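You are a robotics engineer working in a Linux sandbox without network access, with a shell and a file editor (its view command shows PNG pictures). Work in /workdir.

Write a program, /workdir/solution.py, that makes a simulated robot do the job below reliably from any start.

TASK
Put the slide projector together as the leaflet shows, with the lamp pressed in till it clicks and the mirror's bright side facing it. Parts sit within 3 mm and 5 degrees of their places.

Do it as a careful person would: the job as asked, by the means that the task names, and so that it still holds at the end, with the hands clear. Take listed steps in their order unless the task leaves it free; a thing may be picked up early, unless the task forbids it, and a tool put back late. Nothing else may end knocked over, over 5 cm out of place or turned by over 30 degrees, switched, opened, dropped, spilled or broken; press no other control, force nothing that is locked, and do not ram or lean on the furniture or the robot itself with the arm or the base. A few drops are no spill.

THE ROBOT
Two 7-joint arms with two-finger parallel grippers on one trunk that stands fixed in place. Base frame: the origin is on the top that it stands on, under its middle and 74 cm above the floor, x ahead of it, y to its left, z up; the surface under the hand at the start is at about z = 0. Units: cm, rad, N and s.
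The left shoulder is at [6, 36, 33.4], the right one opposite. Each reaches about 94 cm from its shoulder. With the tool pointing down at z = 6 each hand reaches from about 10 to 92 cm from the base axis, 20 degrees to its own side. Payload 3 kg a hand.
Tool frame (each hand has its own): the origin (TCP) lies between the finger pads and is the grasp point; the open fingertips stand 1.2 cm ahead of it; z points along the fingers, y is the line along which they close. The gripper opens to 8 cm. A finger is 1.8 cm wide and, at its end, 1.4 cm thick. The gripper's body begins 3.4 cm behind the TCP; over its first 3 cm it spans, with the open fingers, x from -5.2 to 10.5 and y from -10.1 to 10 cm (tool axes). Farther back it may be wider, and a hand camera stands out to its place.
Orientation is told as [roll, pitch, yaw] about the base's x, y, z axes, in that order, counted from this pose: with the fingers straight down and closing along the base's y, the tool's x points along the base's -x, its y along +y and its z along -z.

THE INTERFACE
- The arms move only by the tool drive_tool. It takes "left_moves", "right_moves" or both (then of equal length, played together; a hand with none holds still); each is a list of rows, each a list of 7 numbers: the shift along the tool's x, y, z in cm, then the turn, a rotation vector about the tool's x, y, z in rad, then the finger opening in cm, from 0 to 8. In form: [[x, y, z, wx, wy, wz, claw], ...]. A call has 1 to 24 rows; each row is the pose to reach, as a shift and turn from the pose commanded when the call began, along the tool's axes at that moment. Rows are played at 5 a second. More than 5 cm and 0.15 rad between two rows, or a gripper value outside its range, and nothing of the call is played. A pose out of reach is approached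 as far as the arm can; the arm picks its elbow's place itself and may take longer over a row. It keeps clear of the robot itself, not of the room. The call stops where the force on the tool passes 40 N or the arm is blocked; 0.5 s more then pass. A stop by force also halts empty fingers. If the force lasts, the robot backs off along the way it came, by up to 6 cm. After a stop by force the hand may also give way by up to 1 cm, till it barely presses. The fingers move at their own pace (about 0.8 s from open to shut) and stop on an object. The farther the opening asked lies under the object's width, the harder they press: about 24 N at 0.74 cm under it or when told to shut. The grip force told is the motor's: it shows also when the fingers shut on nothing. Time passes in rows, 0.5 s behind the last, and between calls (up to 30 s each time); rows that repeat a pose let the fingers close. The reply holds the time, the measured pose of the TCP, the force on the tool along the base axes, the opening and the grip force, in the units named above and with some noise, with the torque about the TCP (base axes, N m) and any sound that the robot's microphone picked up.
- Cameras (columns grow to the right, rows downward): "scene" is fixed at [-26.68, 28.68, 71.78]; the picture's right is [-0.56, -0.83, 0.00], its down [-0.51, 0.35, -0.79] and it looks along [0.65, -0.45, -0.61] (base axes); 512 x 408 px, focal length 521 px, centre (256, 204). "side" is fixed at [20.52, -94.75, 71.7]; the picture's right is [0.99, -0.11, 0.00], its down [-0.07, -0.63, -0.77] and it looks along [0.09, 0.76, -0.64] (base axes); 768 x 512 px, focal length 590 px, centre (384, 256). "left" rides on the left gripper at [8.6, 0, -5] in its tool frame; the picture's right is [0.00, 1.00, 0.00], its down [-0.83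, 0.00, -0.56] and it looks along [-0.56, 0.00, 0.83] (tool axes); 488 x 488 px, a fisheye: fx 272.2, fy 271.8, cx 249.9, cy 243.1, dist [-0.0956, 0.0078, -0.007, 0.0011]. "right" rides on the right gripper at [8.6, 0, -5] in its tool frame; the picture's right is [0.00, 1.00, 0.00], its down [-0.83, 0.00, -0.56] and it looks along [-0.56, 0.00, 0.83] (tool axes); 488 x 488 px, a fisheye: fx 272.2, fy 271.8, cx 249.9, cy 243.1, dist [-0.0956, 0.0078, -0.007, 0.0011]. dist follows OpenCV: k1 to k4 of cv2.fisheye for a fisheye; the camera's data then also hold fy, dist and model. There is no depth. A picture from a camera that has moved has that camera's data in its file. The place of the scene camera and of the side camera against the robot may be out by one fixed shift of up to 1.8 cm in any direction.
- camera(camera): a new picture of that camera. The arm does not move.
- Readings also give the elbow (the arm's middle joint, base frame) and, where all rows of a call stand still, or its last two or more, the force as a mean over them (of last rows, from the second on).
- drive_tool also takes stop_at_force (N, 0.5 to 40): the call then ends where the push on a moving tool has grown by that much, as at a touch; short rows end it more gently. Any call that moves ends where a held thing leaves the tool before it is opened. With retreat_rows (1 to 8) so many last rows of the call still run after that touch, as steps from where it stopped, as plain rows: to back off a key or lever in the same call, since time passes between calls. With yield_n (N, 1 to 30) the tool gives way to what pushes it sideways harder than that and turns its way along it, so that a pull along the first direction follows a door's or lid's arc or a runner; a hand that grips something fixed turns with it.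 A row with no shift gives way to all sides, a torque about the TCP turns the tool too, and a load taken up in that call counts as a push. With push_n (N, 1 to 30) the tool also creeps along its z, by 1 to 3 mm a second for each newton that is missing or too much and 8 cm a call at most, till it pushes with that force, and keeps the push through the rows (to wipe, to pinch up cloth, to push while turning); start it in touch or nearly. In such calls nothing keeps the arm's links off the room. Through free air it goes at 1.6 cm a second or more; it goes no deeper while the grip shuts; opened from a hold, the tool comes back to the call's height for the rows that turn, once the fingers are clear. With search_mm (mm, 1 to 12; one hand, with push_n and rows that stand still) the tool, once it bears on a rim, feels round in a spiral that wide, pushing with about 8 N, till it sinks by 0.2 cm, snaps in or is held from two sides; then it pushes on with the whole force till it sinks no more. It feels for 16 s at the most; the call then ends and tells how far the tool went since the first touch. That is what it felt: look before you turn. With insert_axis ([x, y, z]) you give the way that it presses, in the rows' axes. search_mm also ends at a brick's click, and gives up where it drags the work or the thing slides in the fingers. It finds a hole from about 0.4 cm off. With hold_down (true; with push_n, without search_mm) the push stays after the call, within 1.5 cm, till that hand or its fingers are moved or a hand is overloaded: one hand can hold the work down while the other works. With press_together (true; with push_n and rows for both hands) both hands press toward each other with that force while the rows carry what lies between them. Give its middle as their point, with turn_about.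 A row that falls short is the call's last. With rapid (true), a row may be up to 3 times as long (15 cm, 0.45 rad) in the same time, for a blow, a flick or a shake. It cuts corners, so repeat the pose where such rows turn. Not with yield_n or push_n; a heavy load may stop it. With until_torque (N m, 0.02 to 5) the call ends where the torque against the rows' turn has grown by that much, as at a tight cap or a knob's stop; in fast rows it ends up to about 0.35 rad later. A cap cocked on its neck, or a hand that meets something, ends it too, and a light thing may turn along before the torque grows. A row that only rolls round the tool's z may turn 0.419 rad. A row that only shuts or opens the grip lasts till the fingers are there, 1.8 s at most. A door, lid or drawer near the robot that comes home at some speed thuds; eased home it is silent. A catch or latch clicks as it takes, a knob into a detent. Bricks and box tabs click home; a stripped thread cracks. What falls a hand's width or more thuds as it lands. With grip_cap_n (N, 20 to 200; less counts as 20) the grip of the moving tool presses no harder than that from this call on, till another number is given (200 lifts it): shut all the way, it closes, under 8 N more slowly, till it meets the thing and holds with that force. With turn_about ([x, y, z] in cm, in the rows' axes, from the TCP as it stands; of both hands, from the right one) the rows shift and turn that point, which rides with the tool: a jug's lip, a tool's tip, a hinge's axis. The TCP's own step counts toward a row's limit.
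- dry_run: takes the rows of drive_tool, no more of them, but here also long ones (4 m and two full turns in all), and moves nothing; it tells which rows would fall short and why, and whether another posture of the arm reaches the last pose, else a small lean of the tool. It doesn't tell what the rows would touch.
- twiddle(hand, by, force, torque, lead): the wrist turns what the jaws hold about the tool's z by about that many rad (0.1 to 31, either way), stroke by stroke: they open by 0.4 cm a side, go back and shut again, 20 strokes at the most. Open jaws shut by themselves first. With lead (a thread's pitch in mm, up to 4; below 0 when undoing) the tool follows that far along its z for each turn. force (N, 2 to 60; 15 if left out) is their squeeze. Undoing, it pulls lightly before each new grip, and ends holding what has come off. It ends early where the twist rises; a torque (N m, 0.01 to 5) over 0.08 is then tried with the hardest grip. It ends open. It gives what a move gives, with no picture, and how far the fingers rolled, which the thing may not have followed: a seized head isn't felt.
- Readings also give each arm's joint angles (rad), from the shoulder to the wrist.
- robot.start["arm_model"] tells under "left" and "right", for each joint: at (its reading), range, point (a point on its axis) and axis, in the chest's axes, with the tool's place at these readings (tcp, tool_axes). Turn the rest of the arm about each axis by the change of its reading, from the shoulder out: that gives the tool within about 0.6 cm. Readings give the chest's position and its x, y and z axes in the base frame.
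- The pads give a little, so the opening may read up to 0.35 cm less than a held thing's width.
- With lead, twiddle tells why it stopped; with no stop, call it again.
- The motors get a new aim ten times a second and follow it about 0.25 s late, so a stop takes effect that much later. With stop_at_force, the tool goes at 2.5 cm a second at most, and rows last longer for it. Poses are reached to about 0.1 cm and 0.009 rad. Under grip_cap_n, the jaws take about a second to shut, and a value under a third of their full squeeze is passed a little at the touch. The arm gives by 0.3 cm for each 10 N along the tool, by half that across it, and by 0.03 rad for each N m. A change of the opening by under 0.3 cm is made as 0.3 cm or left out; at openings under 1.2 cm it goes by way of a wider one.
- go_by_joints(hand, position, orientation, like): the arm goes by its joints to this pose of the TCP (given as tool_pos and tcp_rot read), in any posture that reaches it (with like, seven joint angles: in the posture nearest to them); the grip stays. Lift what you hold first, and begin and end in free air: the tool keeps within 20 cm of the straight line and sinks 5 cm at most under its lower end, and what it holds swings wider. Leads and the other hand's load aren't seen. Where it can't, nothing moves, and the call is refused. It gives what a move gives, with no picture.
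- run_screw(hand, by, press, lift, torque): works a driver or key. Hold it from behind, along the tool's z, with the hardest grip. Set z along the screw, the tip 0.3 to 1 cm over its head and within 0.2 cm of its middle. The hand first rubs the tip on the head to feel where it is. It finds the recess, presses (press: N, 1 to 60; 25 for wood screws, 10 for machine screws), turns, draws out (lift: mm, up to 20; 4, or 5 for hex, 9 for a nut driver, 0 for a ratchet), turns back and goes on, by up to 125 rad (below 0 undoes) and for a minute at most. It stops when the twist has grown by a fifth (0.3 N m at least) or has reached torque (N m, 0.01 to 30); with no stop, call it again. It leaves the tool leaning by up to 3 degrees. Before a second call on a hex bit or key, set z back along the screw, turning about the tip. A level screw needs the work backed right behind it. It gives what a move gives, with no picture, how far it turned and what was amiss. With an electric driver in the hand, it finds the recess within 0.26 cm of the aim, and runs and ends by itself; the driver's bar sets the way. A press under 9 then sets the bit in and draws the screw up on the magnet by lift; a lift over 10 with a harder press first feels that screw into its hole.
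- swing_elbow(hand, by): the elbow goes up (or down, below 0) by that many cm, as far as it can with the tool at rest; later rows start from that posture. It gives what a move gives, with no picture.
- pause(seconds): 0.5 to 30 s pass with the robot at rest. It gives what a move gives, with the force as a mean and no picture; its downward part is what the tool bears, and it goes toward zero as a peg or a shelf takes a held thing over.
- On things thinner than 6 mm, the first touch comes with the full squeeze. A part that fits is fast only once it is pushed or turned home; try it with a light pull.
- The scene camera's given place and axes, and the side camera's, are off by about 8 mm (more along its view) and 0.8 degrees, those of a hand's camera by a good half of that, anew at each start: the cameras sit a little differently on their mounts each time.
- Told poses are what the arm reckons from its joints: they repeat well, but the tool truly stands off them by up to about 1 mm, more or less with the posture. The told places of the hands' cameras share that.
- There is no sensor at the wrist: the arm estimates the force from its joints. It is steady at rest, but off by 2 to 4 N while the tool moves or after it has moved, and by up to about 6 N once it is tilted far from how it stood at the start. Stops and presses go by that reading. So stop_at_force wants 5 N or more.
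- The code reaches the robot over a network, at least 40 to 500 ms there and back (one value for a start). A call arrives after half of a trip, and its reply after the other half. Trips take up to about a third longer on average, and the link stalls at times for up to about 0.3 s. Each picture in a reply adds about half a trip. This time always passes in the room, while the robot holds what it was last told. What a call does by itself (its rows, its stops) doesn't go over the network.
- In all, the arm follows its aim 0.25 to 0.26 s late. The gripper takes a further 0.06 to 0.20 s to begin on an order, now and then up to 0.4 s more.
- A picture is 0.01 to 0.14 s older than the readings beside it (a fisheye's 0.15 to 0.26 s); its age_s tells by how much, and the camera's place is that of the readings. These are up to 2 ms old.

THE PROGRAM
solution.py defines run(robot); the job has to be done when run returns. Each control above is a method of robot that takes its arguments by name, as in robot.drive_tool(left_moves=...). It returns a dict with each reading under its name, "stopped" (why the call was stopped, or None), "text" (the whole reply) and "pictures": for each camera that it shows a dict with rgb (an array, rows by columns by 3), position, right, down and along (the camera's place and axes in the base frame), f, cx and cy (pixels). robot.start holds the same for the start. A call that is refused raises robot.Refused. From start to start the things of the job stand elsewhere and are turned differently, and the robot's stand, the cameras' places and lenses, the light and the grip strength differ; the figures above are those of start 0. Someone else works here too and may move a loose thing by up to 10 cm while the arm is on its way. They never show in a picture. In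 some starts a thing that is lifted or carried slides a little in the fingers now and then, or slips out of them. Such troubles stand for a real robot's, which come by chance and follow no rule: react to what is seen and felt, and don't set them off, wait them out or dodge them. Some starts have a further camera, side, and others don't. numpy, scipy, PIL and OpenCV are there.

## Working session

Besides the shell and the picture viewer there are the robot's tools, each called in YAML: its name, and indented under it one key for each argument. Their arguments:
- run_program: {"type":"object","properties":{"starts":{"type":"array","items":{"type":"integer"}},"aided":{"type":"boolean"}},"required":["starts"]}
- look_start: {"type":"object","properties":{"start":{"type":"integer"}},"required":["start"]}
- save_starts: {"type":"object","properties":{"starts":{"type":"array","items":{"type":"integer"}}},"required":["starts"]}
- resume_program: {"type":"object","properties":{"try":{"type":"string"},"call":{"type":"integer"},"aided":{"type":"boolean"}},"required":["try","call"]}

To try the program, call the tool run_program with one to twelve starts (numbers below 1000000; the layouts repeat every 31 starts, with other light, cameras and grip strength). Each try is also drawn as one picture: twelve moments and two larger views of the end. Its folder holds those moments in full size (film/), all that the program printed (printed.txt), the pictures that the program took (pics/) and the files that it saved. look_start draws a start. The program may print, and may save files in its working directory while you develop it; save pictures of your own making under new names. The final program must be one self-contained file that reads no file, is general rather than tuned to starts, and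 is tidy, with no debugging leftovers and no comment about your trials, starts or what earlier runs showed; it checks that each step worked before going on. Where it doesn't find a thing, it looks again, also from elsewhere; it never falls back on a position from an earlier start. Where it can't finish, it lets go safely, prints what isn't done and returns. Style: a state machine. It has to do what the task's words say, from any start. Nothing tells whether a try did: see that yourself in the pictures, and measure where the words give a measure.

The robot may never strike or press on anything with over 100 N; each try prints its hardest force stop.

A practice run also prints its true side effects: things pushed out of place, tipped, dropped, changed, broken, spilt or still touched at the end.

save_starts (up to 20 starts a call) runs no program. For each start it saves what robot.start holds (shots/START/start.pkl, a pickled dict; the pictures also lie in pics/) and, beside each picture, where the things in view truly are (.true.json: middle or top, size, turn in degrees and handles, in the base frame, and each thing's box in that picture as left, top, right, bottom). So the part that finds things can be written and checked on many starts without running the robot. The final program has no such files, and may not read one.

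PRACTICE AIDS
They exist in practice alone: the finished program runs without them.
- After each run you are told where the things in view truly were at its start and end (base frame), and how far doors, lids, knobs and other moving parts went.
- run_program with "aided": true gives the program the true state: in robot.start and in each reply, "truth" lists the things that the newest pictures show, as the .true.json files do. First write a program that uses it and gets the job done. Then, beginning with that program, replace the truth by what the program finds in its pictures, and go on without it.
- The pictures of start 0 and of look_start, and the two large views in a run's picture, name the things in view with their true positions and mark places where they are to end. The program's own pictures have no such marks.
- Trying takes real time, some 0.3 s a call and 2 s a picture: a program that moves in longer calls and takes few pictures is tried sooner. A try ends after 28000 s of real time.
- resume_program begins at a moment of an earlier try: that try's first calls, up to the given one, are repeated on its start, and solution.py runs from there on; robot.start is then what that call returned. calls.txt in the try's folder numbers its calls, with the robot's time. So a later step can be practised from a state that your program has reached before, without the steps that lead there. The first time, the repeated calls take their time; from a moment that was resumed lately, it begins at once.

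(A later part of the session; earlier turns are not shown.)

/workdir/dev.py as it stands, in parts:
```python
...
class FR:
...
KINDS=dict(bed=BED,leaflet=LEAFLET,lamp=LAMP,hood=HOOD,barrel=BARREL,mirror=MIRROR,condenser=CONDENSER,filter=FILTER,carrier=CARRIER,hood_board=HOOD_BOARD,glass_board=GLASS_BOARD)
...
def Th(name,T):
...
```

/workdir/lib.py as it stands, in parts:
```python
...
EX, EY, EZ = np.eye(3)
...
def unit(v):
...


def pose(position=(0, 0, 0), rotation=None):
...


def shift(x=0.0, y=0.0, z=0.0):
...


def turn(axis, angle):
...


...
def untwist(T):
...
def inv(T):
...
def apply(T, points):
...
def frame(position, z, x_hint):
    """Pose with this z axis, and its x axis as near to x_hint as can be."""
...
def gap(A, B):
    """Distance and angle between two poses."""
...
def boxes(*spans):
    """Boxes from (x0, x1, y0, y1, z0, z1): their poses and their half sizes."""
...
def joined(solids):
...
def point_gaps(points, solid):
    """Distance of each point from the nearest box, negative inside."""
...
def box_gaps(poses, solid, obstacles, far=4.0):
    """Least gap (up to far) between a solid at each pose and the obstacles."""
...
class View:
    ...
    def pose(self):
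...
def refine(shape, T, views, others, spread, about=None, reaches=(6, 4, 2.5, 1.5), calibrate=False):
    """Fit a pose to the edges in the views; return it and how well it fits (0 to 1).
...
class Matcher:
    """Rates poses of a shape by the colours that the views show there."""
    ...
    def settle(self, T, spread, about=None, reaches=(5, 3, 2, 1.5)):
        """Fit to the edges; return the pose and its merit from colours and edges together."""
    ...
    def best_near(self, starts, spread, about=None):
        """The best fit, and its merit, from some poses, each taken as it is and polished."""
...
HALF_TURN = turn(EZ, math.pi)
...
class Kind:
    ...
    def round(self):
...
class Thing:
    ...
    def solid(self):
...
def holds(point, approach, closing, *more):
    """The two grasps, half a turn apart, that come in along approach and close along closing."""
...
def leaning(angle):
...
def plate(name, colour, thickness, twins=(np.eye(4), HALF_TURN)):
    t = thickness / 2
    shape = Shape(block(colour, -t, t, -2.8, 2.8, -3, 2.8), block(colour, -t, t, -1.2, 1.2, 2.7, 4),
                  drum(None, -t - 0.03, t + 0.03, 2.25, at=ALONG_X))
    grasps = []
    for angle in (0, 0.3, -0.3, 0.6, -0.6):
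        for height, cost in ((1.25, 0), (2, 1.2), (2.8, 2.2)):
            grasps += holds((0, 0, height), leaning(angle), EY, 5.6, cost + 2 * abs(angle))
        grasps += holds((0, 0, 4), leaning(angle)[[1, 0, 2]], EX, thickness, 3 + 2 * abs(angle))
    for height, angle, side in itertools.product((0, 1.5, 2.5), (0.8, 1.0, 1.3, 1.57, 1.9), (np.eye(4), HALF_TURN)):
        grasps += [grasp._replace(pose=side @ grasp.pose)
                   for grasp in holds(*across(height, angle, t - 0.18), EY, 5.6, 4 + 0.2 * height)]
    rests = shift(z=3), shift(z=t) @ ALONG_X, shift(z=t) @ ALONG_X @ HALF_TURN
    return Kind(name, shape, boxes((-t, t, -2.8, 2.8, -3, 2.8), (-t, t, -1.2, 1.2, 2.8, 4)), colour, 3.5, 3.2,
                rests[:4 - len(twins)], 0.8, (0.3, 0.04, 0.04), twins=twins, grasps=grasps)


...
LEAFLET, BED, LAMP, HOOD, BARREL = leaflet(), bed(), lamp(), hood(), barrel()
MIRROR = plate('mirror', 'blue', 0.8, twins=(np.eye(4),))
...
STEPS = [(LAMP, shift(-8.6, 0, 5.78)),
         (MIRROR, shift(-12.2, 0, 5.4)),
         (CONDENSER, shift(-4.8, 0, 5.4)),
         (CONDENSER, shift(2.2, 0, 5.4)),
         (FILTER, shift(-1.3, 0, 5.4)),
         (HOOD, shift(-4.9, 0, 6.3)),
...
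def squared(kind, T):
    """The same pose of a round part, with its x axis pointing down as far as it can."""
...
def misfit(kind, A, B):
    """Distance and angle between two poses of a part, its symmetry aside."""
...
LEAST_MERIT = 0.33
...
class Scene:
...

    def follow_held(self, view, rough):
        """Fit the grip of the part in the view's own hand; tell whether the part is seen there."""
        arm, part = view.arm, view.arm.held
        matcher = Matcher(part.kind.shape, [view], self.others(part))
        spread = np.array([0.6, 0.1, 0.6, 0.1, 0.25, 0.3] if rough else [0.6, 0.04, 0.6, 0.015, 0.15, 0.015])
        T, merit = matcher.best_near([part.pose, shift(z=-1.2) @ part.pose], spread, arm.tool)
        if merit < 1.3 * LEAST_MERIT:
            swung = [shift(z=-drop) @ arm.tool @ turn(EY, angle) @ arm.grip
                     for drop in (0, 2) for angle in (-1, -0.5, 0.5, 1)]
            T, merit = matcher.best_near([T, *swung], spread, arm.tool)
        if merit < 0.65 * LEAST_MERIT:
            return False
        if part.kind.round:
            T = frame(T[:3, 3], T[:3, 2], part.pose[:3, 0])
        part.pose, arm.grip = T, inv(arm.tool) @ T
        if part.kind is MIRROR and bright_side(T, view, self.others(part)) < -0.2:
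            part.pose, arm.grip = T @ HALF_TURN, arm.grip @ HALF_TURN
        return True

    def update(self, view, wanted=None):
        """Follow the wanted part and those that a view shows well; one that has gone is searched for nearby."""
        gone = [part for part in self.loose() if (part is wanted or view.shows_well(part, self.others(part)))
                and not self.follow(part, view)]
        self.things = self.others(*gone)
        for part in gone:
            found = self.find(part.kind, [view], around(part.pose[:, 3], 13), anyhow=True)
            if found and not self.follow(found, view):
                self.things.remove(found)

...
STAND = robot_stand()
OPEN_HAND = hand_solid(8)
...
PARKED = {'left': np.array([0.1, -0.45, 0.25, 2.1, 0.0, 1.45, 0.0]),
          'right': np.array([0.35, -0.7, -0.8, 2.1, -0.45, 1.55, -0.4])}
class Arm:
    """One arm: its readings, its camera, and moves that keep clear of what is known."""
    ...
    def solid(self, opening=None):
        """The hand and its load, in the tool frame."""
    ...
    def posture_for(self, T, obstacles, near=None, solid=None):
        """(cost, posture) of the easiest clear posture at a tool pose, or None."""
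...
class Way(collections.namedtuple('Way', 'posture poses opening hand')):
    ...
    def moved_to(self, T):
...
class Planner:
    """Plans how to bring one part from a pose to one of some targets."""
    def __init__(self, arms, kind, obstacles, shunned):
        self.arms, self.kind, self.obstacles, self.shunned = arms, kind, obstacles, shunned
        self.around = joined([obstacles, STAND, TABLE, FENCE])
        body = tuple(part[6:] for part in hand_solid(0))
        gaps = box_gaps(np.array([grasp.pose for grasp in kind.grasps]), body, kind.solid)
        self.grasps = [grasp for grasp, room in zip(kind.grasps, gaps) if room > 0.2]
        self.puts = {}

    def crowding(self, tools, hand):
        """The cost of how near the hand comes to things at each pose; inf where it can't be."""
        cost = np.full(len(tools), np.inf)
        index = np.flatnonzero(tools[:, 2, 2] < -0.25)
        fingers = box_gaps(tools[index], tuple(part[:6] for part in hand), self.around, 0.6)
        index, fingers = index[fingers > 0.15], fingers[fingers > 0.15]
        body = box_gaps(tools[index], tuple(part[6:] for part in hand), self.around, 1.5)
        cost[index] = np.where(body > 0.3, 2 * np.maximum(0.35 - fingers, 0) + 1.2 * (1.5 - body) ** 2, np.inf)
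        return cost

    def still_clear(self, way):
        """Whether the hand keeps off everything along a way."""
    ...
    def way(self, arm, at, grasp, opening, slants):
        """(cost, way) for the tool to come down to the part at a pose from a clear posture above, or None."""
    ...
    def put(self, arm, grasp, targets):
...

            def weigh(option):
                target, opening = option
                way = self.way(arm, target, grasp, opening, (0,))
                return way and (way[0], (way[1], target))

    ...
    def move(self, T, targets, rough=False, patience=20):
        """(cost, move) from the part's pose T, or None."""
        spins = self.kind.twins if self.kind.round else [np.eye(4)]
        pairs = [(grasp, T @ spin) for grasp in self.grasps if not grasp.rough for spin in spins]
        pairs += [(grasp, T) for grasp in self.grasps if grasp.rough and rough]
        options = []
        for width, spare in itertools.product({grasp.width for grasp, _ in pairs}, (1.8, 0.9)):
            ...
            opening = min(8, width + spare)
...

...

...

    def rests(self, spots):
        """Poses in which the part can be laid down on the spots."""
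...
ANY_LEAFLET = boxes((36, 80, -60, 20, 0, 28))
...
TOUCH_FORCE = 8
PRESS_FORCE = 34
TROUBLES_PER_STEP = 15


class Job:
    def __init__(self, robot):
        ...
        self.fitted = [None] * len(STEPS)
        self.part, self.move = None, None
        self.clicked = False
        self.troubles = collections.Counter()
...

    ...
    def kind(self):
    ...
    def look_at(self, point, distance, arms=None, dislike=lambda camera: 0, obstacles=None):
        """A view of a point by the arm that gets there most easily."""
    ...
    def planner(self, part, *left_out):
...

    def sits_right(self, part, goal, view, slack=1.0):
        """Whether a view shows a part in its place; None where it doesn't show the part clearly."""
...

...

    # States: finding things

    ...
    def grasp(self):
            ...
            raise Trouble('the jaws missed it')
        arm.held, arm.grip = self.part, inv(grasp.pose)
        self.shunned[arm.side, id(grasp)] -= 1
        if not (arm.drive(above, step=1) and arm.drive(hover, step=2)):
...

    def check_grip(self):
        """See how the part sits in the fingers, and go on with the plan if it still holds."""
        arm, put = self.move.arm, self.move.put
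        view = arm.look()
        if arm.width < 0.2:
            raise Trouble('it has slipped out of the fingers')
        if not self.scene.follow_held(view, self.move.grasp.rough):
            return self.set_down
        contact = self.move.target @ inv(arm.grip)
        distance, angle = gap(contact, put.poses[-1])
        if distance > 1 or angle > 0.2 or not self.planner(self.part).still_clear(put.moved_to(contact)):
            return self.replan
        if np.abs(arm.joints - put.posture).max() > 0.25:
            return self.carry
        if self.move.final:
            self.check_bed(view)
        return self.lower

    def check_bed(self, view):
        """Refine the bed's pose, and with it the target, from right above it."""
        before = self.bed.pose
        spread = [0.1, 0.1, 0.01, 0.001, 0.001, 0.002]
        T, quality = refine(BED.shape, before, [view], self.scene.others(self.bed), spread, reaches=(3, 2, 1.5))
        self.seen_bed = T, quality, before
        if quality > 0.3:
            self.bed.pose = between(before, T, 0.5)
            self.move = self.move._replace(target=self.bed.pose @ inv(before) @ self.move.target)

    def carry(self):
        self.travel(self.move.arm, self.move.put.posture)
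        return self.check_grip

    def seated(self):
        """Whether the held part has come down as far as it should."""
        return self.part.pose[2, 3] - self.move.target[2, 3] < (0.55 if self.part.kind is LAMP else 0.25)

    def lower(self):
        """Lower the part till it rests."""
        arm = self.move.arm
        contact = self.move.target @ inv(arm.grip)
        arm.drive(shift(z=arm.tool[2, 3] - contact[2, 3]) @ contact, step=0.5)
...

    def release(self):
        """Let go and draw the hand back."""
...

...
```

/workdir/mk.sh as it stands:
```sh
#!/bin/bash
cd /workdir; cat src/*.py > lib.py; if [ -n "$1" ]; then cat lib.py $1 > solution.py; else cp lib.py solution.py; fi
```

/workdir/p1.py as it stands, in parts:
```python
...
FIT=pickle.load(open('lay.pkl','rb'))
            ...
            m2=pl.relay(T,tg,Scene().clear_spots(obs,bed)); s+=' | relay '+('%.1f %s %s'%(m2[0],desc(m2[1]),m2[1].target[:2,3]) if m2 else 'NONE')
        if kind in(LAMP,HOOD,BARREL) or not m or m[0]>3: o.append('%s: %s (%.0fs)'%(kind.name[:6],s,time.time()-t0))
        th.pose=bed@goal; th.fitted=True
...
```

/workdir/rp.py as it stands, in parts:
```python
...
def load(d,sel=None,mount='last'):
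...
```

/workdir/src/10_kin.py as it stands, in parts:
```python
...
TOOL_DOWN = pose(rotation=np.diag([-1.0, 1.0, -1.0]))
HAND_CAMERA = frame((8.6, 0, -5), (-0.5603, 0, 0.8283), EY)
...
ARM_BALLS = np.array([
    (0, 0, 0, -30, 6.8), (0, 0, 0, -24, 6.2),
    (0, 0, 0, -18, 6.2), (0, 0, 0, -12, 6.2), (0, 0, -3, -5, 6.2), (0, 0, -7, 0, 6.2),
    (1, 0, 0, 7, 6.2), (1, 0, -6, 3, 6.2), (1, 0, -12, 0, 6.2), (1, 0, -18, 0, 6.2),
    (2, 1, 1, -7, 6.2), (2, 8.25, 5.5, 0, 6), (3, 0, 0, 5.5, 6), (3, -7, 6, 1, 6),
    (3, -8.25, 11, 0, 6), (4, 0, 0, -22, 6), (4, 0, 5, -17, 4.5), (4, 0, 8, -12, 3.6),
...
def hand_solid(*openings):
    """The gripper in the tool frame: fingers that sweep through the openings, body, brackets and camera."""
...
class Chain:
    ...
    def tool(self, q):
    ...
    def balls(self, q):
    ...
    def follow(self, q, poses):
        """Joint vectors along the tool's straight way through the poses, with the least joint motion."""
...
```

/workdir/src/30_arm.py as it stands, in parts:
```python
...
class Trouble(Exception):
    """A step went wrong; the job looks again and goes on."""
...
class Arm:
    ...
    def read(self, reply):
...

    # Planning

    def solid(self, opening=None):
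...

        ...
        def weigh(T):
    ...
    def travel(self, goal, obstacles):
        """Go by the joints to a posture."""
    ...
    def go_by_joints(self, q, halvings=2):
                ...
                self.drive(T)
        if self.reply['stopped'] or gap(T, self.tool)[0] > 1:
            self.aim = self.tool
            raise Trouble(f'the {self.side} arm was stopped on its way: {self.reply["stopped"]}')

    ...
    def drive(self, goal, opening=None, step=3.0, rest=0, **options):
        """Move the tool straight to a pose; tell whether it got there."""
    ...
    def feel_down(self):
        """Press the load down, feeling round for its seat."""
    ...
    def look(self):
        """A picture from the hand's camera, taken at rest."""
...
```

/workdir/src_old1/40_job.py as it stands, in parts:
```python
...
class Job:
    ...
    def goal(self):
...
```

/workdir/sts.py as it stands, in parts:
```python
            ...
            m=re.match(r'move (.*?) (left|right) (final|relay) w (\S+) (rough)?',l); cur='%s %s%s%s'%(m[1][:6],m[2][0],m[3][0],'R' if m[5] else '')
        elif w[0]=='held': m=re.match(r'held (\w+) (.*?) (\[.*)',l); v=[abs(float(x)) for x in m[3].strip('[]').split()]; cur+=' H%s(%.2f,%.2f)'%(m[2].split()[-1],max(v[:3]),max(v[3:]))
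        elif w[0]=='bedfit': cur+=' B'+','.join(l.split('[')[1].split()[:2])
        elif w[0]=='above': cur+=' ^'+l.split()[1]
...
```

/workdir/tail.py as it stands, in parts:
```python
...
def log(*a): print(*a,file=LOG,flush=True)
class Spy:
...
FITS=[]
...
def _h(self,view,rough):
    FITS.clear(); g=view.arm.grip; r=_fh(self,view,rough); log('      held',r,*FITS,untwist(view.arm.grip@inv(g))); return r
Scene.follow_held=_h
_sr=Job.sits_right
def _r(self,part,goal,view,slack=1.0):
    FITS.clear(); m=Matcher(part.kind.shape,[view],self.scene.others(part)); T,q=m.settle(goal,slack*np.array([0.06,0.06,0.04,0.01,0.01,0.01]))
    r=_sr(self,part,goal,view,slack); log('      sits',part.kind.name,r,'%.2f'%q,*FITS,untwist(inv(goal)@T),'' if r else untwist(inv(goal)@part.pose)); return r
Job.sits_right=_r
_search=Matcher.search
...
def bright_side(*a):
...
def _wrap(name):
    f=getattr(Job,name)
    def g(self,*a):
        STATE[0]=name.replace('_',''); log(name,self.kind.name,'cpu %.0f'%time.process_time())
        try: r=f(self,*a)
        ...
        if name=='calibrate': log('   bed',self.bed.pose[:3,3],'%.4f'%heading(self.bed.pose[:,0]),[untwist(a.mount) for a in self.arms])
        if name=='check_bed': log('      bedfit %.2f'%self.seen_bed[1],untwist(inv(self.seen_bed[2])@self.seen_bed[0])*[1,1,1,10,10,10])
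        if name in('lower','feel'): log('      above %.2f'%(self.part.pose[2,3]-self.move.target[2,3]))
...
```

```bash
cd /workdir && cat > ed.py <<'E'
def sub(f,a,b):
    f='/workdir/src/'+[x for x in __import__('os').listdir('/workdir/src') if x.startswith(f)][0] if f[0].isdigit() else f
    s=open(f).read(); assert s.count(a)==1,(f,s.count(a),a); open(f,'w').write(s.replace(a,b))
def span(f,a,b,new):
    f='/workdir/src/'+[x for x in __import__('os').listdir('/workdir/src') if x.startswith(f)][0] if f[0].isdigit() else f
    s=open(f).read(); assert s.count(a)==1,(f,s.count(a),a); i=s.index(a); j=s.index(b,i+1) if b else len(s); open(f,'w').write(s[:i]+new+s[j:])
E
python - <<'E'
from ed import *
span('28','    def follow_held','    def update','''    def follow_held(self, view, rough):
        """Fit the grip of the part in the view's own hand, as it was or else slid; tell whether it is seen there."""
        arm, part = view.arm, view.arm.held
        matcher = Matcher(part.kind.shape, [view], self.others(part))
        spread = np.array([0.6, 0.1, 0.6, 0.1, 0.25, 0.3] if rough else [0.6, 0.04, 0.6, 0.015, 0.15, 0.015])
        T, merit = matcher.best_near([part.pose, shift(z=-1.2) @ part.pose], spread, arm.tool)
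        if merit < 1.3 * LEAST_MERIT:
            swung = [shift(z=-drop) @ arm.tool @ turn(EY, angle) @ arm.grip
                     for drop in (0, 2) for angle in (-1, -0.5, 0.5, 1)]
            T, merit = matcher.best_near([T, *swung], spread, arm.tool)
        firm = matcher.settle(part.pose, [0.1, 0.04, 0.1, 0.008, 0.015, 0.008], arm.tool)
        if firm[1] > 0.9 * merit - 0.02:
            T, merit = firm
        if merit < 0.5 * LEAST_MERIT:
            return False
        if part.kind.round:
            T = frame(T[:3, 3], T[:3, 2], part.pose[:3, 0])
        if part.kind is MIRROR and bright_side(T, view, self.others(part)) < -0.2:
            T = T @ HALF_TURN
        part.pose, arm.grip = T, inv(arm.tool) @ T
        return True

''')
span('35','        body = tuple(part[6:] for part in hand_solid(0))','        self.puts = {}','''        tools = np.array([grasp.pose for grasp in kind.grasps])
        gaps = box_gaps(tools, tuple(part[6:] for part in hand_solid(0)), kind.solid)
        costs = np.where(gaps > 0.2, self.blindness(tools), np.inf)
        self.grasps = [(grasp.cost + cost, grasp) for grasp, cost in zip(kind.grasps, costs) if cost < math.inf]
''')
sub('35','''    def crowding(self''','''    def blindness(self, tools):
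        """The cost of how badly the hand's camera shows the held part: from too near, or a round one end on."""
        eyes = (tools @ HAND_CAMERA)[:, :3, 3]
        end_on = np.maximum(0.8 - np.arccos(np.abs(unit(eyes)[:, 2])), 0) * self.kind.round
        return np.where((point_gaps(eyes, self.kind.solid) > 4) & (end_on < 0.4), 12 * end_on, np.inf)

    def crowding(self''')
span('35','        pairs = [(grasp, T @ spin)','        def weigh(option):\n            arm, grasp','''        takes = [(cost, grasp, T @ spin) for cost, grasp in self.grasps if not grasp.rough for spin in spins]
        takes += [(cost, grasp, T) for cost, grasp in self.grasps if grasp.rough and rough]
        options = []
        for width, spare in itertools.product({grasp.width for _, grasp, _ in takes}, (1.8, 0.9)):
            group = [take for take in takes if take[1].width == width]
            tools = np.array([at @ grasp.pose for _, grasp, at in group])
            opening = min(8, width + spare)
            costs = self.crowding(tools, hand_solid(width, opening)) + (1.8 - spare)
            costs += 4 * tools[:, 2, 1] ** 2 + 0.6 * (1 + tools[:, 2, 2])
            options += [(cost + more + self.shunned[arm.side, id(grasp)], (arm, grasp, at, opening))
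                        for more, (cost, grasp, at) in zip(costs, group) for arm in self.arms]

''')
sub('30','''        self.reply, self.heard = reply, reply.get('heard') or \'\'''','''        self.stopped, self.heard = reply.get('stopped') or '', reply.get('heard') or \'\'''')
s=open('src/30_arm.py').read().replace("self.reply['stopped']","self.stopped").replace('self.reply["stopped"]','self.stopped'); open('src/30_arm.py','w').write(s)
sub('30','''    # Planning
''','''    def check_held(self):
        if self.width < 0.2 or 'left the tool' in self.stopped:
            raise Trouble('it has slipped out of the fingers')

    # Planning
''')
span('40','    def sits_right','    # States: finding','''    def sits_right(self, part, goal, views, slack):
        """Whether the views show a part in its place; None where they don't show the part clearly."""
        others = self.scene.others(part)
        matcher = Matcher(part.kind.shape, views, others)
        there = matcher.settle(goal, slack * np.array([0.06, 0.06, 0.04, 0.01, 0.01, 0.01]))
        near = matcher.best_near([goal, shift(z=1.5) @ goal], np.array([0.4, 0.4, 0.6, 0.08, 0.08, 0.05]))
        T, merit = there if there[1] > 0.92 * near[1] else near
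        if merit < 0.8 * LEAST_MERIT:
            return None
        distance, angle = misfit(part.kind, T, goal)
        right = distance < 0.3 * slack and angle < 0.065 * slack
        if part.kind is MIRROR and sum(bright_side(T, view, others) for view in views) < -0.2:
            T, right = T @ HALF_TURN, False
        part.pose = goal if right else squared(part.kind, T)
        return right

    def check_place(self, part, goal, view, slack=1.0):
        """Raise a trouble unless a part is seen in its place; a doubt is settled with views from other sides."""
        views = [view]
        while not (right := self.sits_right(part, goal, views, slack)) and len(views) < 3:
            views.append(self.look_at(goal[:3, 3], 18, dislike=self.afresh))
        if not right:
            part.fitted, self.part = False, part
            self.fitted = [None if other is part else other for other in self.fitted]
            if right is None:
                self.scene.things.remove(part)
            raise Trouble('it does not sit in its place')

''')
span('40','    def check_grip','    def release','''    def check_grip(self):
        """See how the part sits in the fingers, and go on with the plan if it still holds."""
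        arm, put = self.move.arm, self.move.put
        view = arm.look()
        arm.check_held()
        self.looks += 1
        if self.looks > LOOKS_PER_GRIP or not self.scene.follow_held(view, self.move.grasp.rough):
            return self.set_down
        contact = self.move.target @ inv(arm.grip)
        distance, angle = gap(contact, put.poses[-1])
        if distance > 1 or angle > 0.2 or not self.planner(self.part).still_clear(put.moved_to(contact)):
            return self.replan
        if np.abs(arm.joints - put.posture).max() > 0.25:
            return self.carry
        self.seat = self.line_up(view) if self.move.final else self.move.target
        return self.lower

    def line_up(self, view):
        """The target, corrected across the bed by the view from right above it."""
        bed, spread = self.bed.pose, [0.003, 0.15, 0.003, 0.0003, 0.0003, 0.001]
        T, quality = refine(BED.shape, bed, [view], self.scene.others(self.bed), spread, bed, (4, 3, 2, 1.5))
        return T @ inv(bed) @ self.move.target if quality > 0.3 else self.move.target

    def carry(self):
        self.travel(self.move.arm, self.move.put.posture)
        return self.check_grip

    def seated(self):
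        """Whether the held part has come down as far as it should."""
        return self.part.pose[2, 3] - self.seat[2, 3] < (0.55 if self.part.kind is LAMP else 0.3)

    def lower(self):
        """Lower the part till it rests."""
        arm = self.move.arm
        contact = self.seat @ inv(arm.grip)
        arm.drive(shift(z=arm.tool[2, 3] - contact[2, 3]) @ contact, step=0.5)
        arm.drive(shift(z=-0.6) @ contact, step=0.4, stop_at_force=TOUCH_FORCE)
        self.clicked = self.part.kind is LAMP and 'snap' in arm.heard
        arm.check_held()
        sure = self.seated() and self.part.kind is not BARREL
        return self.release if sure or not self.move.final else self.feel

    def feel(self):
        """The part may have slid in the fingers, or sit on a rim beside its seat: look, then feel for the seat."""
        arm = self.move.arm
        self.scene.follow_held(arm.look(), False)
        aside = np.linalg.norm((self.part.pose - self.seat)[:2, 3])
        if aside > 0.45 or misfit(self.part.kind, self.part.pose, self.seat)[1] > 0.1:
            raise Trouble('it has shifted in the fingers')
        if not self.seated() or self.part.kind is BARREL:
            arm.feel_down()
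            self.clicked = self.part.kind is LAMP and 'snap' in arm.heard
        arm.check_held()
        if not self.seated():
            raise Trouble('it does not go in')
        return self.release

''')
sub('40',"TROUBLES_PER_STEP = 15\n","TROUBLES_PER_STEP = 15\nLOOKS_PER_GRIP = 8\n")
sub('40',"        self.part, self.move = None, None\n        self.clicked = False","        self.part, self.move, self.seat = None, None, None\n        self.looks, self.clicked = 0, False")
sub('40',"        arm.held, arm.grip = self.part, inv(grasp.pose)\n","        arm.held, arm.grip, self.looks = self.part, inv(grasp.pose), 0\n")
sub('tail.py',"""        if name=='check_bed': log('      bedfit %.2f'%self.seen_bed[1],untwist(inv(self.seen_bed[2])@self.seen_bed[0])*[1,1,1,10,10,10])""","""        if name=='line_up': log('      bedfit',(r-self.move.target)[:2,3])""")
span('tail.py',"def _r(self,part","Job.sits_right=_r","""def _r(self,part,goal,views,slack=1.0):
    FITS.clear(); m=Matcher(part.kind.shape,views,self.scene.others(part)); T,q=m.settle(goal,slack*np.array([0.06,0.06,0.04,0.01,0.01,0.01]))
    r=_sr(self,part,goal,views,slack); log('      sits',part.kind.name,r,'%.2f'%q,*FITS,untwist(inv(goal)@T),'' if r else untwist(inv(goal)@part.pose)); return r
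""")
sub('tail.py',"""    FITS.clear(); g=view.arm.grip; r=_fh""","""    FITS.clear(); g=view.arm.grip; p=view.arm.held; FITS.append('%.2f'%Matcher(p.kind.shape,[view],self.others(p)).settle(p.pose,[0.1,0.04,0.1,0.008,0.015,0.008],view.arm.tool)[1]); r=_fh""")
sub('tail.py',"g(self,*a):\n        STATE[0]=name.replace('_',''); log(name,self.kind.name,'cpu %.0f'%time.process_time())","g(self,*a):\n        if name!='line_up': STATE[0]=name.replace('_',''); log(name,self.kind.name,'cpu %.0f'%time.process_time())")
s=open('sts.py').read().replace("' H%s(%.2f,%.2f)'%(m[2].split()[-1],","' H%s/%s(%.2f,%.2f)'%(m[2].split()[0],m[2].split()[-1],").replace("l.split('[')[1].split()[:2]","l.split('[')[1].strip(']').split()[:1]"); open('sts.py','w').write(s)
E
./mk.sh tail.py; OMP_NUM_THREADS=1 python p1.py "range(0,8)" & OMP_NUM_THREADS=1 python p1.py "range(8,16)" > o1.txt; wait; cat o1.txt; grep -h -A1 -B3 "dry" runs/017_start1/log.txt | cut -c1-330 | grep -v "#"
```

```text
0 lamp: none | relay 3.3 l w3.2 a101c t14 p12 [52. 12.] (6s);  heat f: 4.0 l w5.6 a 17c t17 p17 (1s);  hood: none | relay 3.4 r w7.0 a  0b t 0 p 0 [52. 12.] (4s);  slide : 4.6 l w5.6 a 34c t34 p34 (0s);  lens b: 3.6 r w4.3 a 75b t18 p33 (0s)
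1 lamp: none | relay 4.2 r w3.8 a 72b t 7 p19 [ 58. -63.] (7s);  hood: 2.1 r w7.0 a  0b t 1 p 0 (0s);  lens b: 3.9 l w4.3 a 75b t14 p15 (0s)
2 lamp: none | relay 5.4 r w3.8 a 88b t 4 p 3 [58.  7.] (5s);  hood: 3.7 r w7.0 a  0b t 1 p 0 (0s);  lens b: none | relay NONE (11s)
3 lamp: none | relay 4.2 r w2.8 a 97c t11 p10 [58. 17.] (6s);  hood: 3.7 r w7.0 a  0b t 5 p 0 (0s);  lens b: none | relay 8.0 l w6.8 a 89c t15 p15 [58. 17.] (7s)
4 lamp: none | relay NONE (8s);  hood: 3.7 l w7.0 a 17c t17 p17 (0s);  lens b: none | relay 5.4 r w4.5 a132c t35 p42 [ 58. -59.] (5s)
5 lamp: none | relay 2.8 r w2.5 a 68b t31 p22 [58. 15.] (7s);  hood: 3.7 r w7.0 a  0b t 5 p 0 (0s);  lens b: none | relay 3.2 r w4.2 a120c t32 p31 [ 58. -59.] (7s)
6 lamp: none | relay 3.4 r w2.8 a 63b t24 p27 [ 58. -51.] (4s);  hood: 2.0 l w7.0 a  0b t 0 p 0 (0s);  lens b: 3.0 r w4.3 a 75b t19 p33 (0s)
7 lamp: 0.9 l w2.5 a 45b t45 p45 (0s);  hood: 1.5 r w7.0 a  0b t 0 p 0 (0s);  lens b: none | relay 3.5 r w6.8 a 85b t11 p12 [ 56. -61.] (5s)
8 lamp: none | relay 1.9 l w3.0 a 73b t17 p17 [58. 25.] (4s);  hood: 1.8 r w7.0 a 17c t17 p17 (0s);  lens b: 5.8 l w4.3 a105c t22 p21 (0s)
9 lamp: none | relay 5.0 l w4.5 a 65b t29 p31 [48. 17.] (4s);  conden: 4.7 l w5.6 a 17c t17 p17 (1s);  heat f: 3.9 l w5.6 a 17c t17 p17 (1s);  hood: none | relay 4.8 r w7.0 a 17c t17 p17 [48. 17.] (3s);  slide : none | relay 9.4 l w0.9 a 17b t17 p17 [48. 17.] (90s);  lens b: none | relay 9.8 l w5.2 a 64b t19 p26 [48. 17.] (29s)
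10 lamp: 1.4 l w2.5 a 45b t44 p45 (1s);  hood: 3.8 r w7.0 a  0b t 1 p 0 (0s);  lens b: none | relay 3.2 r w6.8 a 85b t11 p12 [ 58. -73.] (7s)
11 lamp: none | relay 3.3 l w3.2 a112c t24 p24 [58. 17.] (5s);  hood: 3.7 r w7.0 a  0b t 0 p 0 (0s);  lens b: 2.6 r w4.3 a 75b t21 p33 (0s)
12 lamp: none | relay 2.4 l w2.5 a 74b t 3 p16 [58. 27.] (6s);  hood: 1.6 r w7.0 a  0b t 0 p 0 (0s);  lens b: 7.3 l w4.3 a 90b t15 p 0 (0s)
13 lamp: none | relay 3.7 l w2.8 a113c t23 p23 [58. 22.] (5s);  hood: 2.6 r w7.0 a  0b t 0 p 0 (0s);  lens b: none | relay 6.1 r w6.8 a 89c t39 p39 [ 58. -54.] (5s)
14 lamp: none | relay 4.0 r w6.8 a 90b t 3 p 3 [58. 12.] (7s);  hood: none | relay 7.4 r w3.4 a 20b t20 p20 [58. 12.] (3s);  lens b: 9.2 r w4.3 a 45b t39 p45 | relay 6.5 l w4.3 a 45b t39 p45 [58. 12.] (5s)
15 lamp: none | relay 3.6 l w3.5 a104c t19 p17 [48. 17.] (4s);  conden: 4.7 l w5.6 a 17c t17 p17 (1s);  heat f: 3.9 l w5.6 a 17c t17 p17 (1s);  hood: none | relay 3.7 r w7.0 a 17c t17 p17 [48. 17.] (3s);  slide : none | relay 9.4 l w0.9 a 17b t17 p17 [48. 17.] (84s);  lens b: 7.8 l w4.3 a105c t27 p33 (0s)
   view 45
      follow lens barrel True 0.45 0.44 [ 26.82 -36.77   2.95] tilt 0.00 moved 0.37 0.02
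   dry left hand would fall short: row 2, 3 (row 2: the arm would meet the robot's body; short by 4.2 cm and 0.0 rad; no clear posture reaches the last pose from here; it does with the tool turned by [-0.052, 0.262, 0.0] rad about the base axes)
TROUBLE the arm does not reach that grasp
--
   view 46
      follow lens barrel True 0.45 0.43 [ 26.82 -36.77   2.95] tilt 0.00 moved 0.01 0.00
   dry left hand would fall short: row 2, 3 (row 2: the arm would meet the robot's body; short by 4.1 cm and 0.0 rad; no clear posture reaches the last pose from here; it does with the tool turned by [-0.052, 0.262, 0.0] rad about the base axes)
TROUBLE the arm does not reach that grasp
```

```bash
cd /workdir && cat > e4.py <<'E'
from rp import *
import re
def detail(a,q):
    b=a.chain.balls(q); o=a.other.chain.balls(PARKED[a.other.side]); r=ARM_BALLS[:,4]; T=a.chain.tool(q)
    g=point_gaps(b[7:],STAND)-r[7:]; ap=np.linalg.norm(b[7:,None]-o,axis=-1)-r[7:,None]-r; i,j=np.unravel_index(ap.argmin(),ap.shape)
    se=np.linalg.norm(b[17:,None]-b[:9],axis=-1)-r[17:,None]-r[:9]
    h=point_gaps(apply(inv(T),o),OPEN_HAND)-r; ho=point_gaps(apply(inv(T),b[:10]),OPEN_HAND)-r[:10]
    return 'stand %.1f(b%d) other %.1f(b%d,o%d) self %.1f hand-other %.1f(o%d) hand-own %.1f hand-stand %.1f'%(g.min(),g.argmin()+7,ap.min(),i+7,j,se.min(),h.min(),h.argmin(),ho.min(),box_gaps(T[None],OPEN_HAND,STAND,20)[0])
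for d in sorted(glob.glob('/workdir/runs/01[2-9]*/')):
    if not glob.glob(d+'log.txt'): continue
    L=open(d+'log.txt').read()
    for m in re.finditer(r'take \[(.*?)\] .*\napproach.*\n(?:.*(?:#|REFUSED).*\n)*   view (\d+)\n(?:      .*\n)*   dry.*?row 2: (.*?);.*?short by (\S+)',L):
        A,V=load(d[:-1],[int(m[2])]); v=V[0]; a=v.arm; P=np.array(m[1].split(),float); T=pose(P,v.tool[:3,:3]); s=float(m[4]); 
        q=a.chain.follow(v.r['q'],[shift(z=2+s)@T]); print(d[-11:],m[2],a.side,P,T[:3,2].round(2),T[:3,0].round(2),m[3][-20:],s,v.r['q'].round(2)); print('     ',q is not None and detail(a,q[-1]))
E
python e4.py; grep -c REFUSED runs/017*/log.txt
```

```text
017_start1/ 45 left [ 26.42 -33.87   3.02] [-0.    0.02 -1.  ] [-0.2   0.98  0.02] eet the robot's body 4.2 [ 1.25  0.77  0.04  1.39 -0.04  1.   -0.06]
      stand 10.4(b12) other 8.7(b22,o5) self 37.2 hand-other 3.8(o3) hand-own 49.5 hand-stand 4.0
017_start1/ 46 left [ 26.25 -34.23   2.96] [ 0.  0. -1.] [-0.22  0.98  0.  ] eet the robot's body 4.1 [ 1.26  0.77  0.04  1.4  -0.04  0.98 -0.04]
      stand 10.2(b12) other 8.4(b22,o5) self 37.2 hand-other 3.5(o3) hand-own 49.8 hand-stand 3.8
017_start2/ 42 left [ 19.59 -31.84   2.67] [-0.08 -0.2  -0.98] [ 0.58  0.79 -0.21] eet the robot's body 7.3 [ 1.    0.6   0.39  1.8  -0.16  0.6  -0.76]
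      stand 11.4(b24) other 5.8(b24,o3) self 33.9 hand-other 3.5(o2) hand-own 47.1 hand-stand 2.2
runs/017_start0/log.txt:0
runs/017_start1/log.txt:0
runs/017_start2/log.txt:11
runs/017_start3/log.txt:0
runs/017_start5/log.txt:0
runs/017_start7/log.txt:0
```

```bash
cd /workdir && python - <<'E'
from ed import *
sub('10','''    (0, 0, 0, -30, 6.8), (0, 0, 0, -24, 6.2),
    (0, 0, 0, -18, 6.2),''','''    (0, 0, 0, -30, 8), (0, 0, 0, -24, 7.8),
    (0, 0, 0, -18, 7.2),''')
span('35','        costs = np.where(gaps > 0.2, self.blindness','        self.puts = {}','''        costs = np.where(gaps > 0.2, self.blindness(tools), np.inf)
        self.grasps = [(grasp.cost + cost, grasp) for grasp, cost in zip(kind.grasps, costs)
                       if cost < (math.inf if grasp.rough else 4.5)]
''')
sub('35',"np.where((point_gaps(eyes, self.kind.solid) > 4) & (end_on < 0.4), 12 * end_on, np.inf)","np.where(point_gaps(eyes, self.kind.solid) > 4, 12 * end_on, np.inf)")
E
./mk.sh tail.py; cat > p4.py <<'E'
from p1 import *
n=int(sys.argv[1]); K=KINDS[sys.argv[2]]
fr=FR(n); A=[Arm(fr,k) for k in('left','right')]; A[0].other,A[1].other=A[1],A[0]
TT=[Th(n,P) for n,P in FIT[n]]; bed=[t for t in TT if t.kind is BED][0].pose
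for kind,goal in STEPS:
    th=[t for t in TT if t.kind is kind and not t.fitted][0]
    if kind is K: break
    th.pose=bed@goal; th.fitted=True
print(th.pose[:3,3],th.pose[:3,K.axis],bed[:3,3])
pl=Planner(A,K,joined(t.solid for t in TT if t is not th),collections.Counter()); tg=[(0,bed@goal@w) for w in K.twins]
for c,g in pl.grasps:
    if g.rough or g.cost>3.9: continue
    o=min(8,g.width+.9); cr=pl.crowding((th.pose@g.pose)[None],hand_solid(g.width,o))[0]
    tk=[a.side[0] for a in A if cr<99 and pl.way(a,th.pose,g,o,(0,.5,1))]; pt=[a.side[0] for a in A if pl.put(a,g,tg)]
    print(g.pose[:3,3].round(1),g.pose[:3,2].round(1),g.pose[:3,0].round(1),'%.1f'%cr,tk,pt)
E
python p4.py 9 carrier
```

```text
[14.7 -1.5  3.8] [ 0. -1.  0.] [ 23.7 -25.    0. ]
[0.  0.  1.2] [ 0.  0. -1.] [-1.  0.  0.] inf [] []
[0.  0.  1.2] [ 0.  0. -1.] [ 1. -0.  0.] inf [] []
[0. 0. 2.] [ 0.  0. -1.] [-1.  0.  0.] inf [] []
[0. 0. 2.] [ 0.  0. -1.] [ 1. -0.  0.] inf [] []
[0.  0.  2.8] [ 0.  0. -1.] [-1.  0.  0.] 1.2 ['r'] []
[0.  0.  2.8] [ 0.  0. -1.] [ 1. -0.  0.] 1.2 ['l', 'r'] []
[0. 0. 4.] [ 0.  0. -1.] [-0.  1.  0.] 0.0 ['r'] ['l']
[0. 0. 4.] [ 0.  0. -1.] [ 0. -1. -0.] 0.0 ['r'] ['l']
[0.  0.  1.2] [ 0.3  0.  -1. ] [-1.   0.  -0.3] inf [] []
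[0.  0.  1.2] [ 0.3  0.  -1. ] [1.  0.  0.3] inf [] []
[0. 0. 2.] [ 0.3  0.  -1. ] [-1.   0.  -0.3] inf [] []
[0. 0. 2.] [ 0.3  0.  -1. ] [1.  0.  0.3] inf [] []
[0.  0.  2.8] [ 0.3  0.  -1. ] [-1.   0.  -0.3] inf [] []
[0.  0.  2.8] [ 0.3  0.  -1. ] [1.  0.  0.3] inf [] []
[0. 0. 4.] [ 0.   0.3 -1. ] [-0.   1.   0.3] 0.0 ['r'] []
[0. 0. 4.] [ 0.   0.3 -1. ] [ 0.  -1.  -0.3] inf [] []
[0.  0.  1.2] [-0.3  0.  -1. ] [-1.   0.   0.3] inf [] []
[0.  0.  1.2] [-0.3  0.  -1. ] [ 1.  -0.  -0.3] inf [] []
[0. 0. 2.] [-0.3  0.  -1. ] [-1.   0.   0.3] inf [] []
[0. 0. 2.] [-0.3  0.  -1. ] [ 1.  -0.  -0.3] inf [] []
[0.  0.  2.8] [-0.3  0.  -1. ] [-1.   0.   0.3] inf [] []
[0.  0.  2.8] [-0.3  0.  -1. ] [ 1.  -0.  -0.3] inf [] []
[0. 0. 4.] [ 0.  -0.3 -1. ] [ 0.   1.  -0.3] 0.0 ['l', 'r'] []
[0. 0. 4.] [ 0.  -0.3 -1. ] [-0.  -1.   0.3] 0.0 ['l', 'r'] []
[0.  0.  1.2] [ 0.6  0.  -0.8] [-0.8  0.  -0.6] inf [] []
[0.  0.  1.2] [ 0.6  0.  -0.8] [0.8 0.  0.6] inf [] []
[0. 0. 2.] [ 0.6  0.  -0.8] [-0.8  0.  -0.6] inf [] []
[0. 0. 2.] [ 0.6  0.  -0.8] [0.8 0.  0.6] inf [] []
[0.  0.  2.8] [ 0.6  0.  -0.8] [-0.8  0.  -0.6] inf [] []
[0.  0.  2.8] [ 0.6  0.  -0.8] [0.8 0.  0.6] inf [] []
[0.  0.  1.2] [-0.6  0.  -0.8] [-0.8  0.   0.6] inf [] []
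[0.  0.  1.2] [-0.6  0.  -0.8] [ 0.8 -0.  -0.6] inf [] []
[0. 0. 2.] [-0.6  0.  -0.8] [-0.8  0.   0.6] inf [] []
[0. 0. 2.] [-0.6  0.  -0.8] [ 0.8 -0.  -0.6] inf [] []
[0.  0.  2.8] [-0.6  0.  -0.8] [-0.8  0.   0.6] inf [] []
[0.  0.  2.8] [-0.6  0.  -0.8] [ 0.8 -0.  -0.6] inf [] []
```

```bash
cd /workdir && python - <<'E'
from ed import *
sub('25','''        grasps += holds((0, 0, 4), leaning(angle)[[1, 0, 2]], EX, thickness, 3 + 2 * abs(angle))
''','''    for angle, (height, cost) in itertools.product((0, 0.15, -0.15, 0.3, -0.3, 0.6, -0.6), ((4, 3), (4.3, 3.8))):
        grasps += holds((0, 0, height), leaning(angle)[[1, 0, 2]], EX, thickness, cost + 2 * abs(angle))
''')
sub('p1.py',"if kind in(LAMP,HOOD,BARREL) or not m or m[0]>3:","if 'NONE' in s or (m[0] if m else m2[0])>6.5:")
E
./mk.sh tail.py; OMP_NUM_THREADS=1 python p1.py "range(0,31,2)" > o0.txt & OMP_NUM_THREADS=1 python p1.py "range(1,31,2)" > o1.txt; wait; cat o0.txt o1.txt | sort -n | grep :
```

```text
1 lens b: 6.6 l w4.3 a105c t22 p21 (0s)
2 lens b: none | relay NONE (10s)
3 lens b: none | relay NONE (10s)
4 lamp: none | relay NONE (6s)
9 slide : none | relay 9.5 l w0.9 a 17b t17 p17 [48. 17.] (107s);  lens b: none | relay 10.4 l w4.3 a 45b t39 p45 [48. 17.] (28s)
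14 hood: none | relay 7.4 r w3.4 a 20b t20 p20 [58. 12.] (3s);  lens b: none | relay 9.6 l w6.5 a 71c t16 p21 [58. 12.] (6s)
15 slide : none | relay 9.5 l w0.9 a 17b t17 p17 [48. 17.] (100s);  lens b: 8.2 l w4.3 a105c t27 p33 | relay 8.8 r w4.5 a100c t18 p11 [48. 17.] (28s)
18 lens b: none | relay 8.7 l w6.2 a 82b t 6 p 8 [58. 27.] (7s)
22 lens b: none | relay 8.2 r w5.5 a135c t48 p48 [ 56. -66.] (4s)
26 hood: 7.6 r w7.0 a  0b t 0 p 0 (0s);  lens b: 7.6 l w4.3 a105c t21 p21 (0s)
27 lens b: none | relay 8.5 r w5.5 a127c t42 p42 [ 58. -59.] (7s)
28 lens b: 6.7 r w4.3 a105c t21 p33 (0s)
30 lamp: none | relay NONE (10s)
```

```bash
cd /workdir && cat > probe.py <<'E'

import re, pickle
def run(robot):
    job=Job(robot); out=[]
    for arm in job.arms: arm.drive(shift(z=max(0, 37 - arm.tool[2, 3])) @ arm.aim, step=4.5)
    for side,centre,dirs in((0,(6,-36),(0,0.7)),(1,(6,-36),(0,0.7)),(0,(0,0),(0,0.6)),(1,(0,0),(0,-0.6))):
        arm=job.arms[side]
        for yaw in np.arange(8)*math.tau/8:
            H=pose((34,centre[1]+(8 if side==0 or centre[1] else -8),30))@turn(EZ,yaw)@TOOL_DOWN
            p=arm.posture_for(H,ANY_LEAFLET.__class__(joined([boxes((48,80,-60,20,0,28))])),arm.joints,arm.solid())
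            if not p: continue
            job.travel(arm,p[1],boxes((48,80,-60,20,0,28)))
            for d,z,lean in itertools.product(dirs,(2.5,7),(0,0.4)):
                u=np.array([math.cos(d),math.sin(d),0]); R=(turn(np.cross(EZ,u),lean)@H)[:3,:3]; c=np.array([*centre,z])
                P=[pose(c+30*u,R),pose(c+4*u,R)]
                t=robot.dry_run(**{arm.side+'_moves':[untwist(inv(arm.aim)@T).tolist()+[6] for T in P]})['text']
                out.append(dict(side=arm.side,q=arm.joints,oq=arm.other.joints,P=P,text=t,c=centre,d=d,z=z,lean=lean,yaw=yaw))
    pickle.dump(out,open('probe.pkl','wb')); print(len(out))
E
./mk.sh probe.py
```

```text
(no output)
```

run_program:
  starts: [2]
  aided: true

```text
start 2: the program crashed; ended at 147 s after 206 calls; force stops 0; side effects: none; picture: runs/018_start2/film.png
truly, at the start (base frame, cm): lamp mirror middle [40.0, 7.2, 4.3], turned -88.0 degrees; condenser lens middle [40.3, -0.8, 4.3], turned -88.0 degrees; heat filter middle [31.0, 6.8, 4.3], turned -88.0 degrees; condenser lens middle [31.3, -1.1, 4.3], turned -88.0 degrees; slide carrier middle [22.3, -1.5, 4.3], turned -88.0 degrees; lens barrel middle [19.2, -32.3, 2.1], turned 46.0 degrees; lamp hood middle [41.4, -65.9, 5.8], turned -60.0 degrees; projector lamp middle [17.0, 23.6, 1.3], turned -72.0 degrees; projector leaflet middle [60.0, -26.9, 13.3], turned -90.0 degrees; projector glass board middle [31.2, 2.8, 1.1], turned -88.0 degrees; projector bed middle [33.7, -25.0, 2.9], turned -90.0 degrees
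truly, at the end (base frame, cm): lamp mirror middle [40.0, 7.2, 4.3], turned -88.0 degrees; condenser lens middle [40.3, -0.8, 4.3], turned -88.0 degrees; heat filter middle [31.0, 6.8, 4.3], turned -88.0 degrees; condenser lens middle [31.3, -1.1, 4.3], turned -88.0 degrees; slide carrier middle [22.3, -1.5, 4.3], turned -88.0 degrees; lens barrel middle [19.2, -32.3, 2.1], turned 46.0 degrees; lamp hood middle [41.4, -65.9, 5.8], turned -60.0 degrees; projector lamp middle [17.0, 23.6, 1.3], turned -72.0 degrees
_joints
    self.read(self.robot.go_by_joints(hand=self.side, position=T[:3, 3].tolist(),
              ~~~~~~~~~~~~~~~~~~~~~~~^^^^^^^^^^^^^^^^^^^^^^^^^^^^^^^^^^^^^^^^^^^^
                                      orientation=angles.tolist(), like=q.tolist()))
                                      ^^^^^^^^^^^^^^^^^^^^^^^^^^^^^^^^^^^^^^^^^^^^^
           ~~~~~~~~~~~~^^
Refused: it found no way there; nothing moved

During handling of the above exception, another exception occurred:

Traceback (most recent call last):
  File "solution.py", line 1153, in go_by_joints
    self.read(self.robot.go_by_joints(hand=self.side, position=T[:3, 3].tolist(),
              ~~~~~~~~~~~~~~~~~~~~~~~^^^^^^^^^^^^^^^^^^^^^^^^^^^^^^^^^^^^^^^^^^^^
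Refused: it found no way there; nothing moved

During handling of the above exception, another exception occurred:

Traceback (most recent call last):
  File "solution.py", line 1787, in run
    job.travel(arm,p[1],boxes((48,80,-60,20,0,28)))
    ~~~~~~~~~~^^^^^^^^^^^^^^^^^^^^^^^^^^^^^^^^^^^^^
  File "solution.py", line 1399, in travel
    arm.travel(posture, obstacles)
    ~~~~~~~~~~^^^^^^^^^^^^^^^^^^^^
  File "solution.py", line 1146, in travel
    self.go_by_joints(begin + (point - begin) * k / count)
    ~~~~~~~~~~~~~~~~~^^^^^^^^^^^^^^^^^^^^^^^^^^^^^^^^^^^^^
  File "solution.py", line 1159, in go_by_joints
    self.go_by_joints(part, halvings - 1)
    ~~~~~~~~~~~~~~~~~^^^^^^^^^^^^^^^^^^^^
  File "solution.py", line 1159, in go_by_joints
    self.go_by_joints(part, halvings - 1)
    ~~~~~~~~~~~~~~~~~^^^^^^^^^^^^^^^^^^^^
  File "solution.py", line 1164, in go_by_joints
    raise Trouble(f'the {self.side} arm was stopped on its way: {self.stopped}')
<run_path>.Trouble: the left arm was stopped on its way:
```

```bash
cd /workdir && python - <<'E'
from ed import *
sub('probe.py',"            job.travel(arm,p[1],boxes((48,80,-60,20,0,28)))\n","""            try: job.travel(arm,p[1],boxes((48,80,-60,20,0,28)))
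            except Trouble as e: print(arm.side,'%.1f'%yaw,e,arm.joints,p[1].round(2),arm.tool[:3,3].round(1)); continue
""")
E
./mk.sh probe.py
```

```text
(no output)
```

run_program:
  starts: [2]
  aided: true

```text
start 2: the program ran to its end; ended at 236 s after 324 calls; force stops 0; side effects: none; picture: runs/019_start2/film.png
truly, at the start (base frame, cm): lamp mirror middle [40.0, 7.2, 4.3], turned -88.0 degrees; condenser lens middle [40.3, -0.8, 4.3], turned -88.0 degrees; heat filter middle [31.0, 6.8, 4.3], turned -88.0 degrees; condenser lens middle [31.3, -1.1, 4.3], turned -88.0 degrees; slide carrier middle [22.3, -1.5, 4.3], turned -88.0 degrees; lens barrel middle [19.2, -32.3, 2.1], turned 46.0 degrees; lamp hood middle [41.4, -65.9, 5.8], turned -60.0 degrees; projector lamp middle [17.0, 23.6, 1.3], turned -72.0 degrees; projector leaflet middle [60.0, -26.9, 13.3], turned -90.0 degrees; projector glass board middle [31.2, 2.8, 1.1], turned -88.0 degrees; projector bed middle [33.7, -25.0, 2.9], turned -90.0 degrees
truly, at the end (base frame, cm): lamp mirror middle [40.0, 7.2, 4.3], turned -88.0 degrees; condenser lens middle [40.3, -0.8, 4.3], turned -88.0 degrees; heat filter middle [31.0, 6.8, 4.3], turned -88.0 degrees; condenser lens middle [31.3, -1.1, 4.3], turned -88.0 degrees; slide carrier middle [22.3, -1.5, 4.3], turned -88.0 degrees; lens barrel middle [19.2, -32.3, 2.1], turned 46.0 degrees; lamp hood middle [41.4, -65.9, 5.8], turned -60.0 degrees; projector lamp middle [17.0, 23.6, 1.3], turned -72.0 degrees; projector glass board middle [31.2, 2.8, 1.1], turned -88.0 degrees; projector bed middle [33.7, -25.0, 2.9], turned -90.0 degrees; projector leaflet middle [60.0, -26.9, 13.3], turned -90.0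 degrees
left 3.1 the left arm was stopped on its way:  [-2.375 -0.742 -2.077  1.319  2.377  0.881 -3.175] [-0.33 -0.82  1.01  2.55  0.72  1.22 -2.94] [  8.8 -45.5  63. ]
248
```

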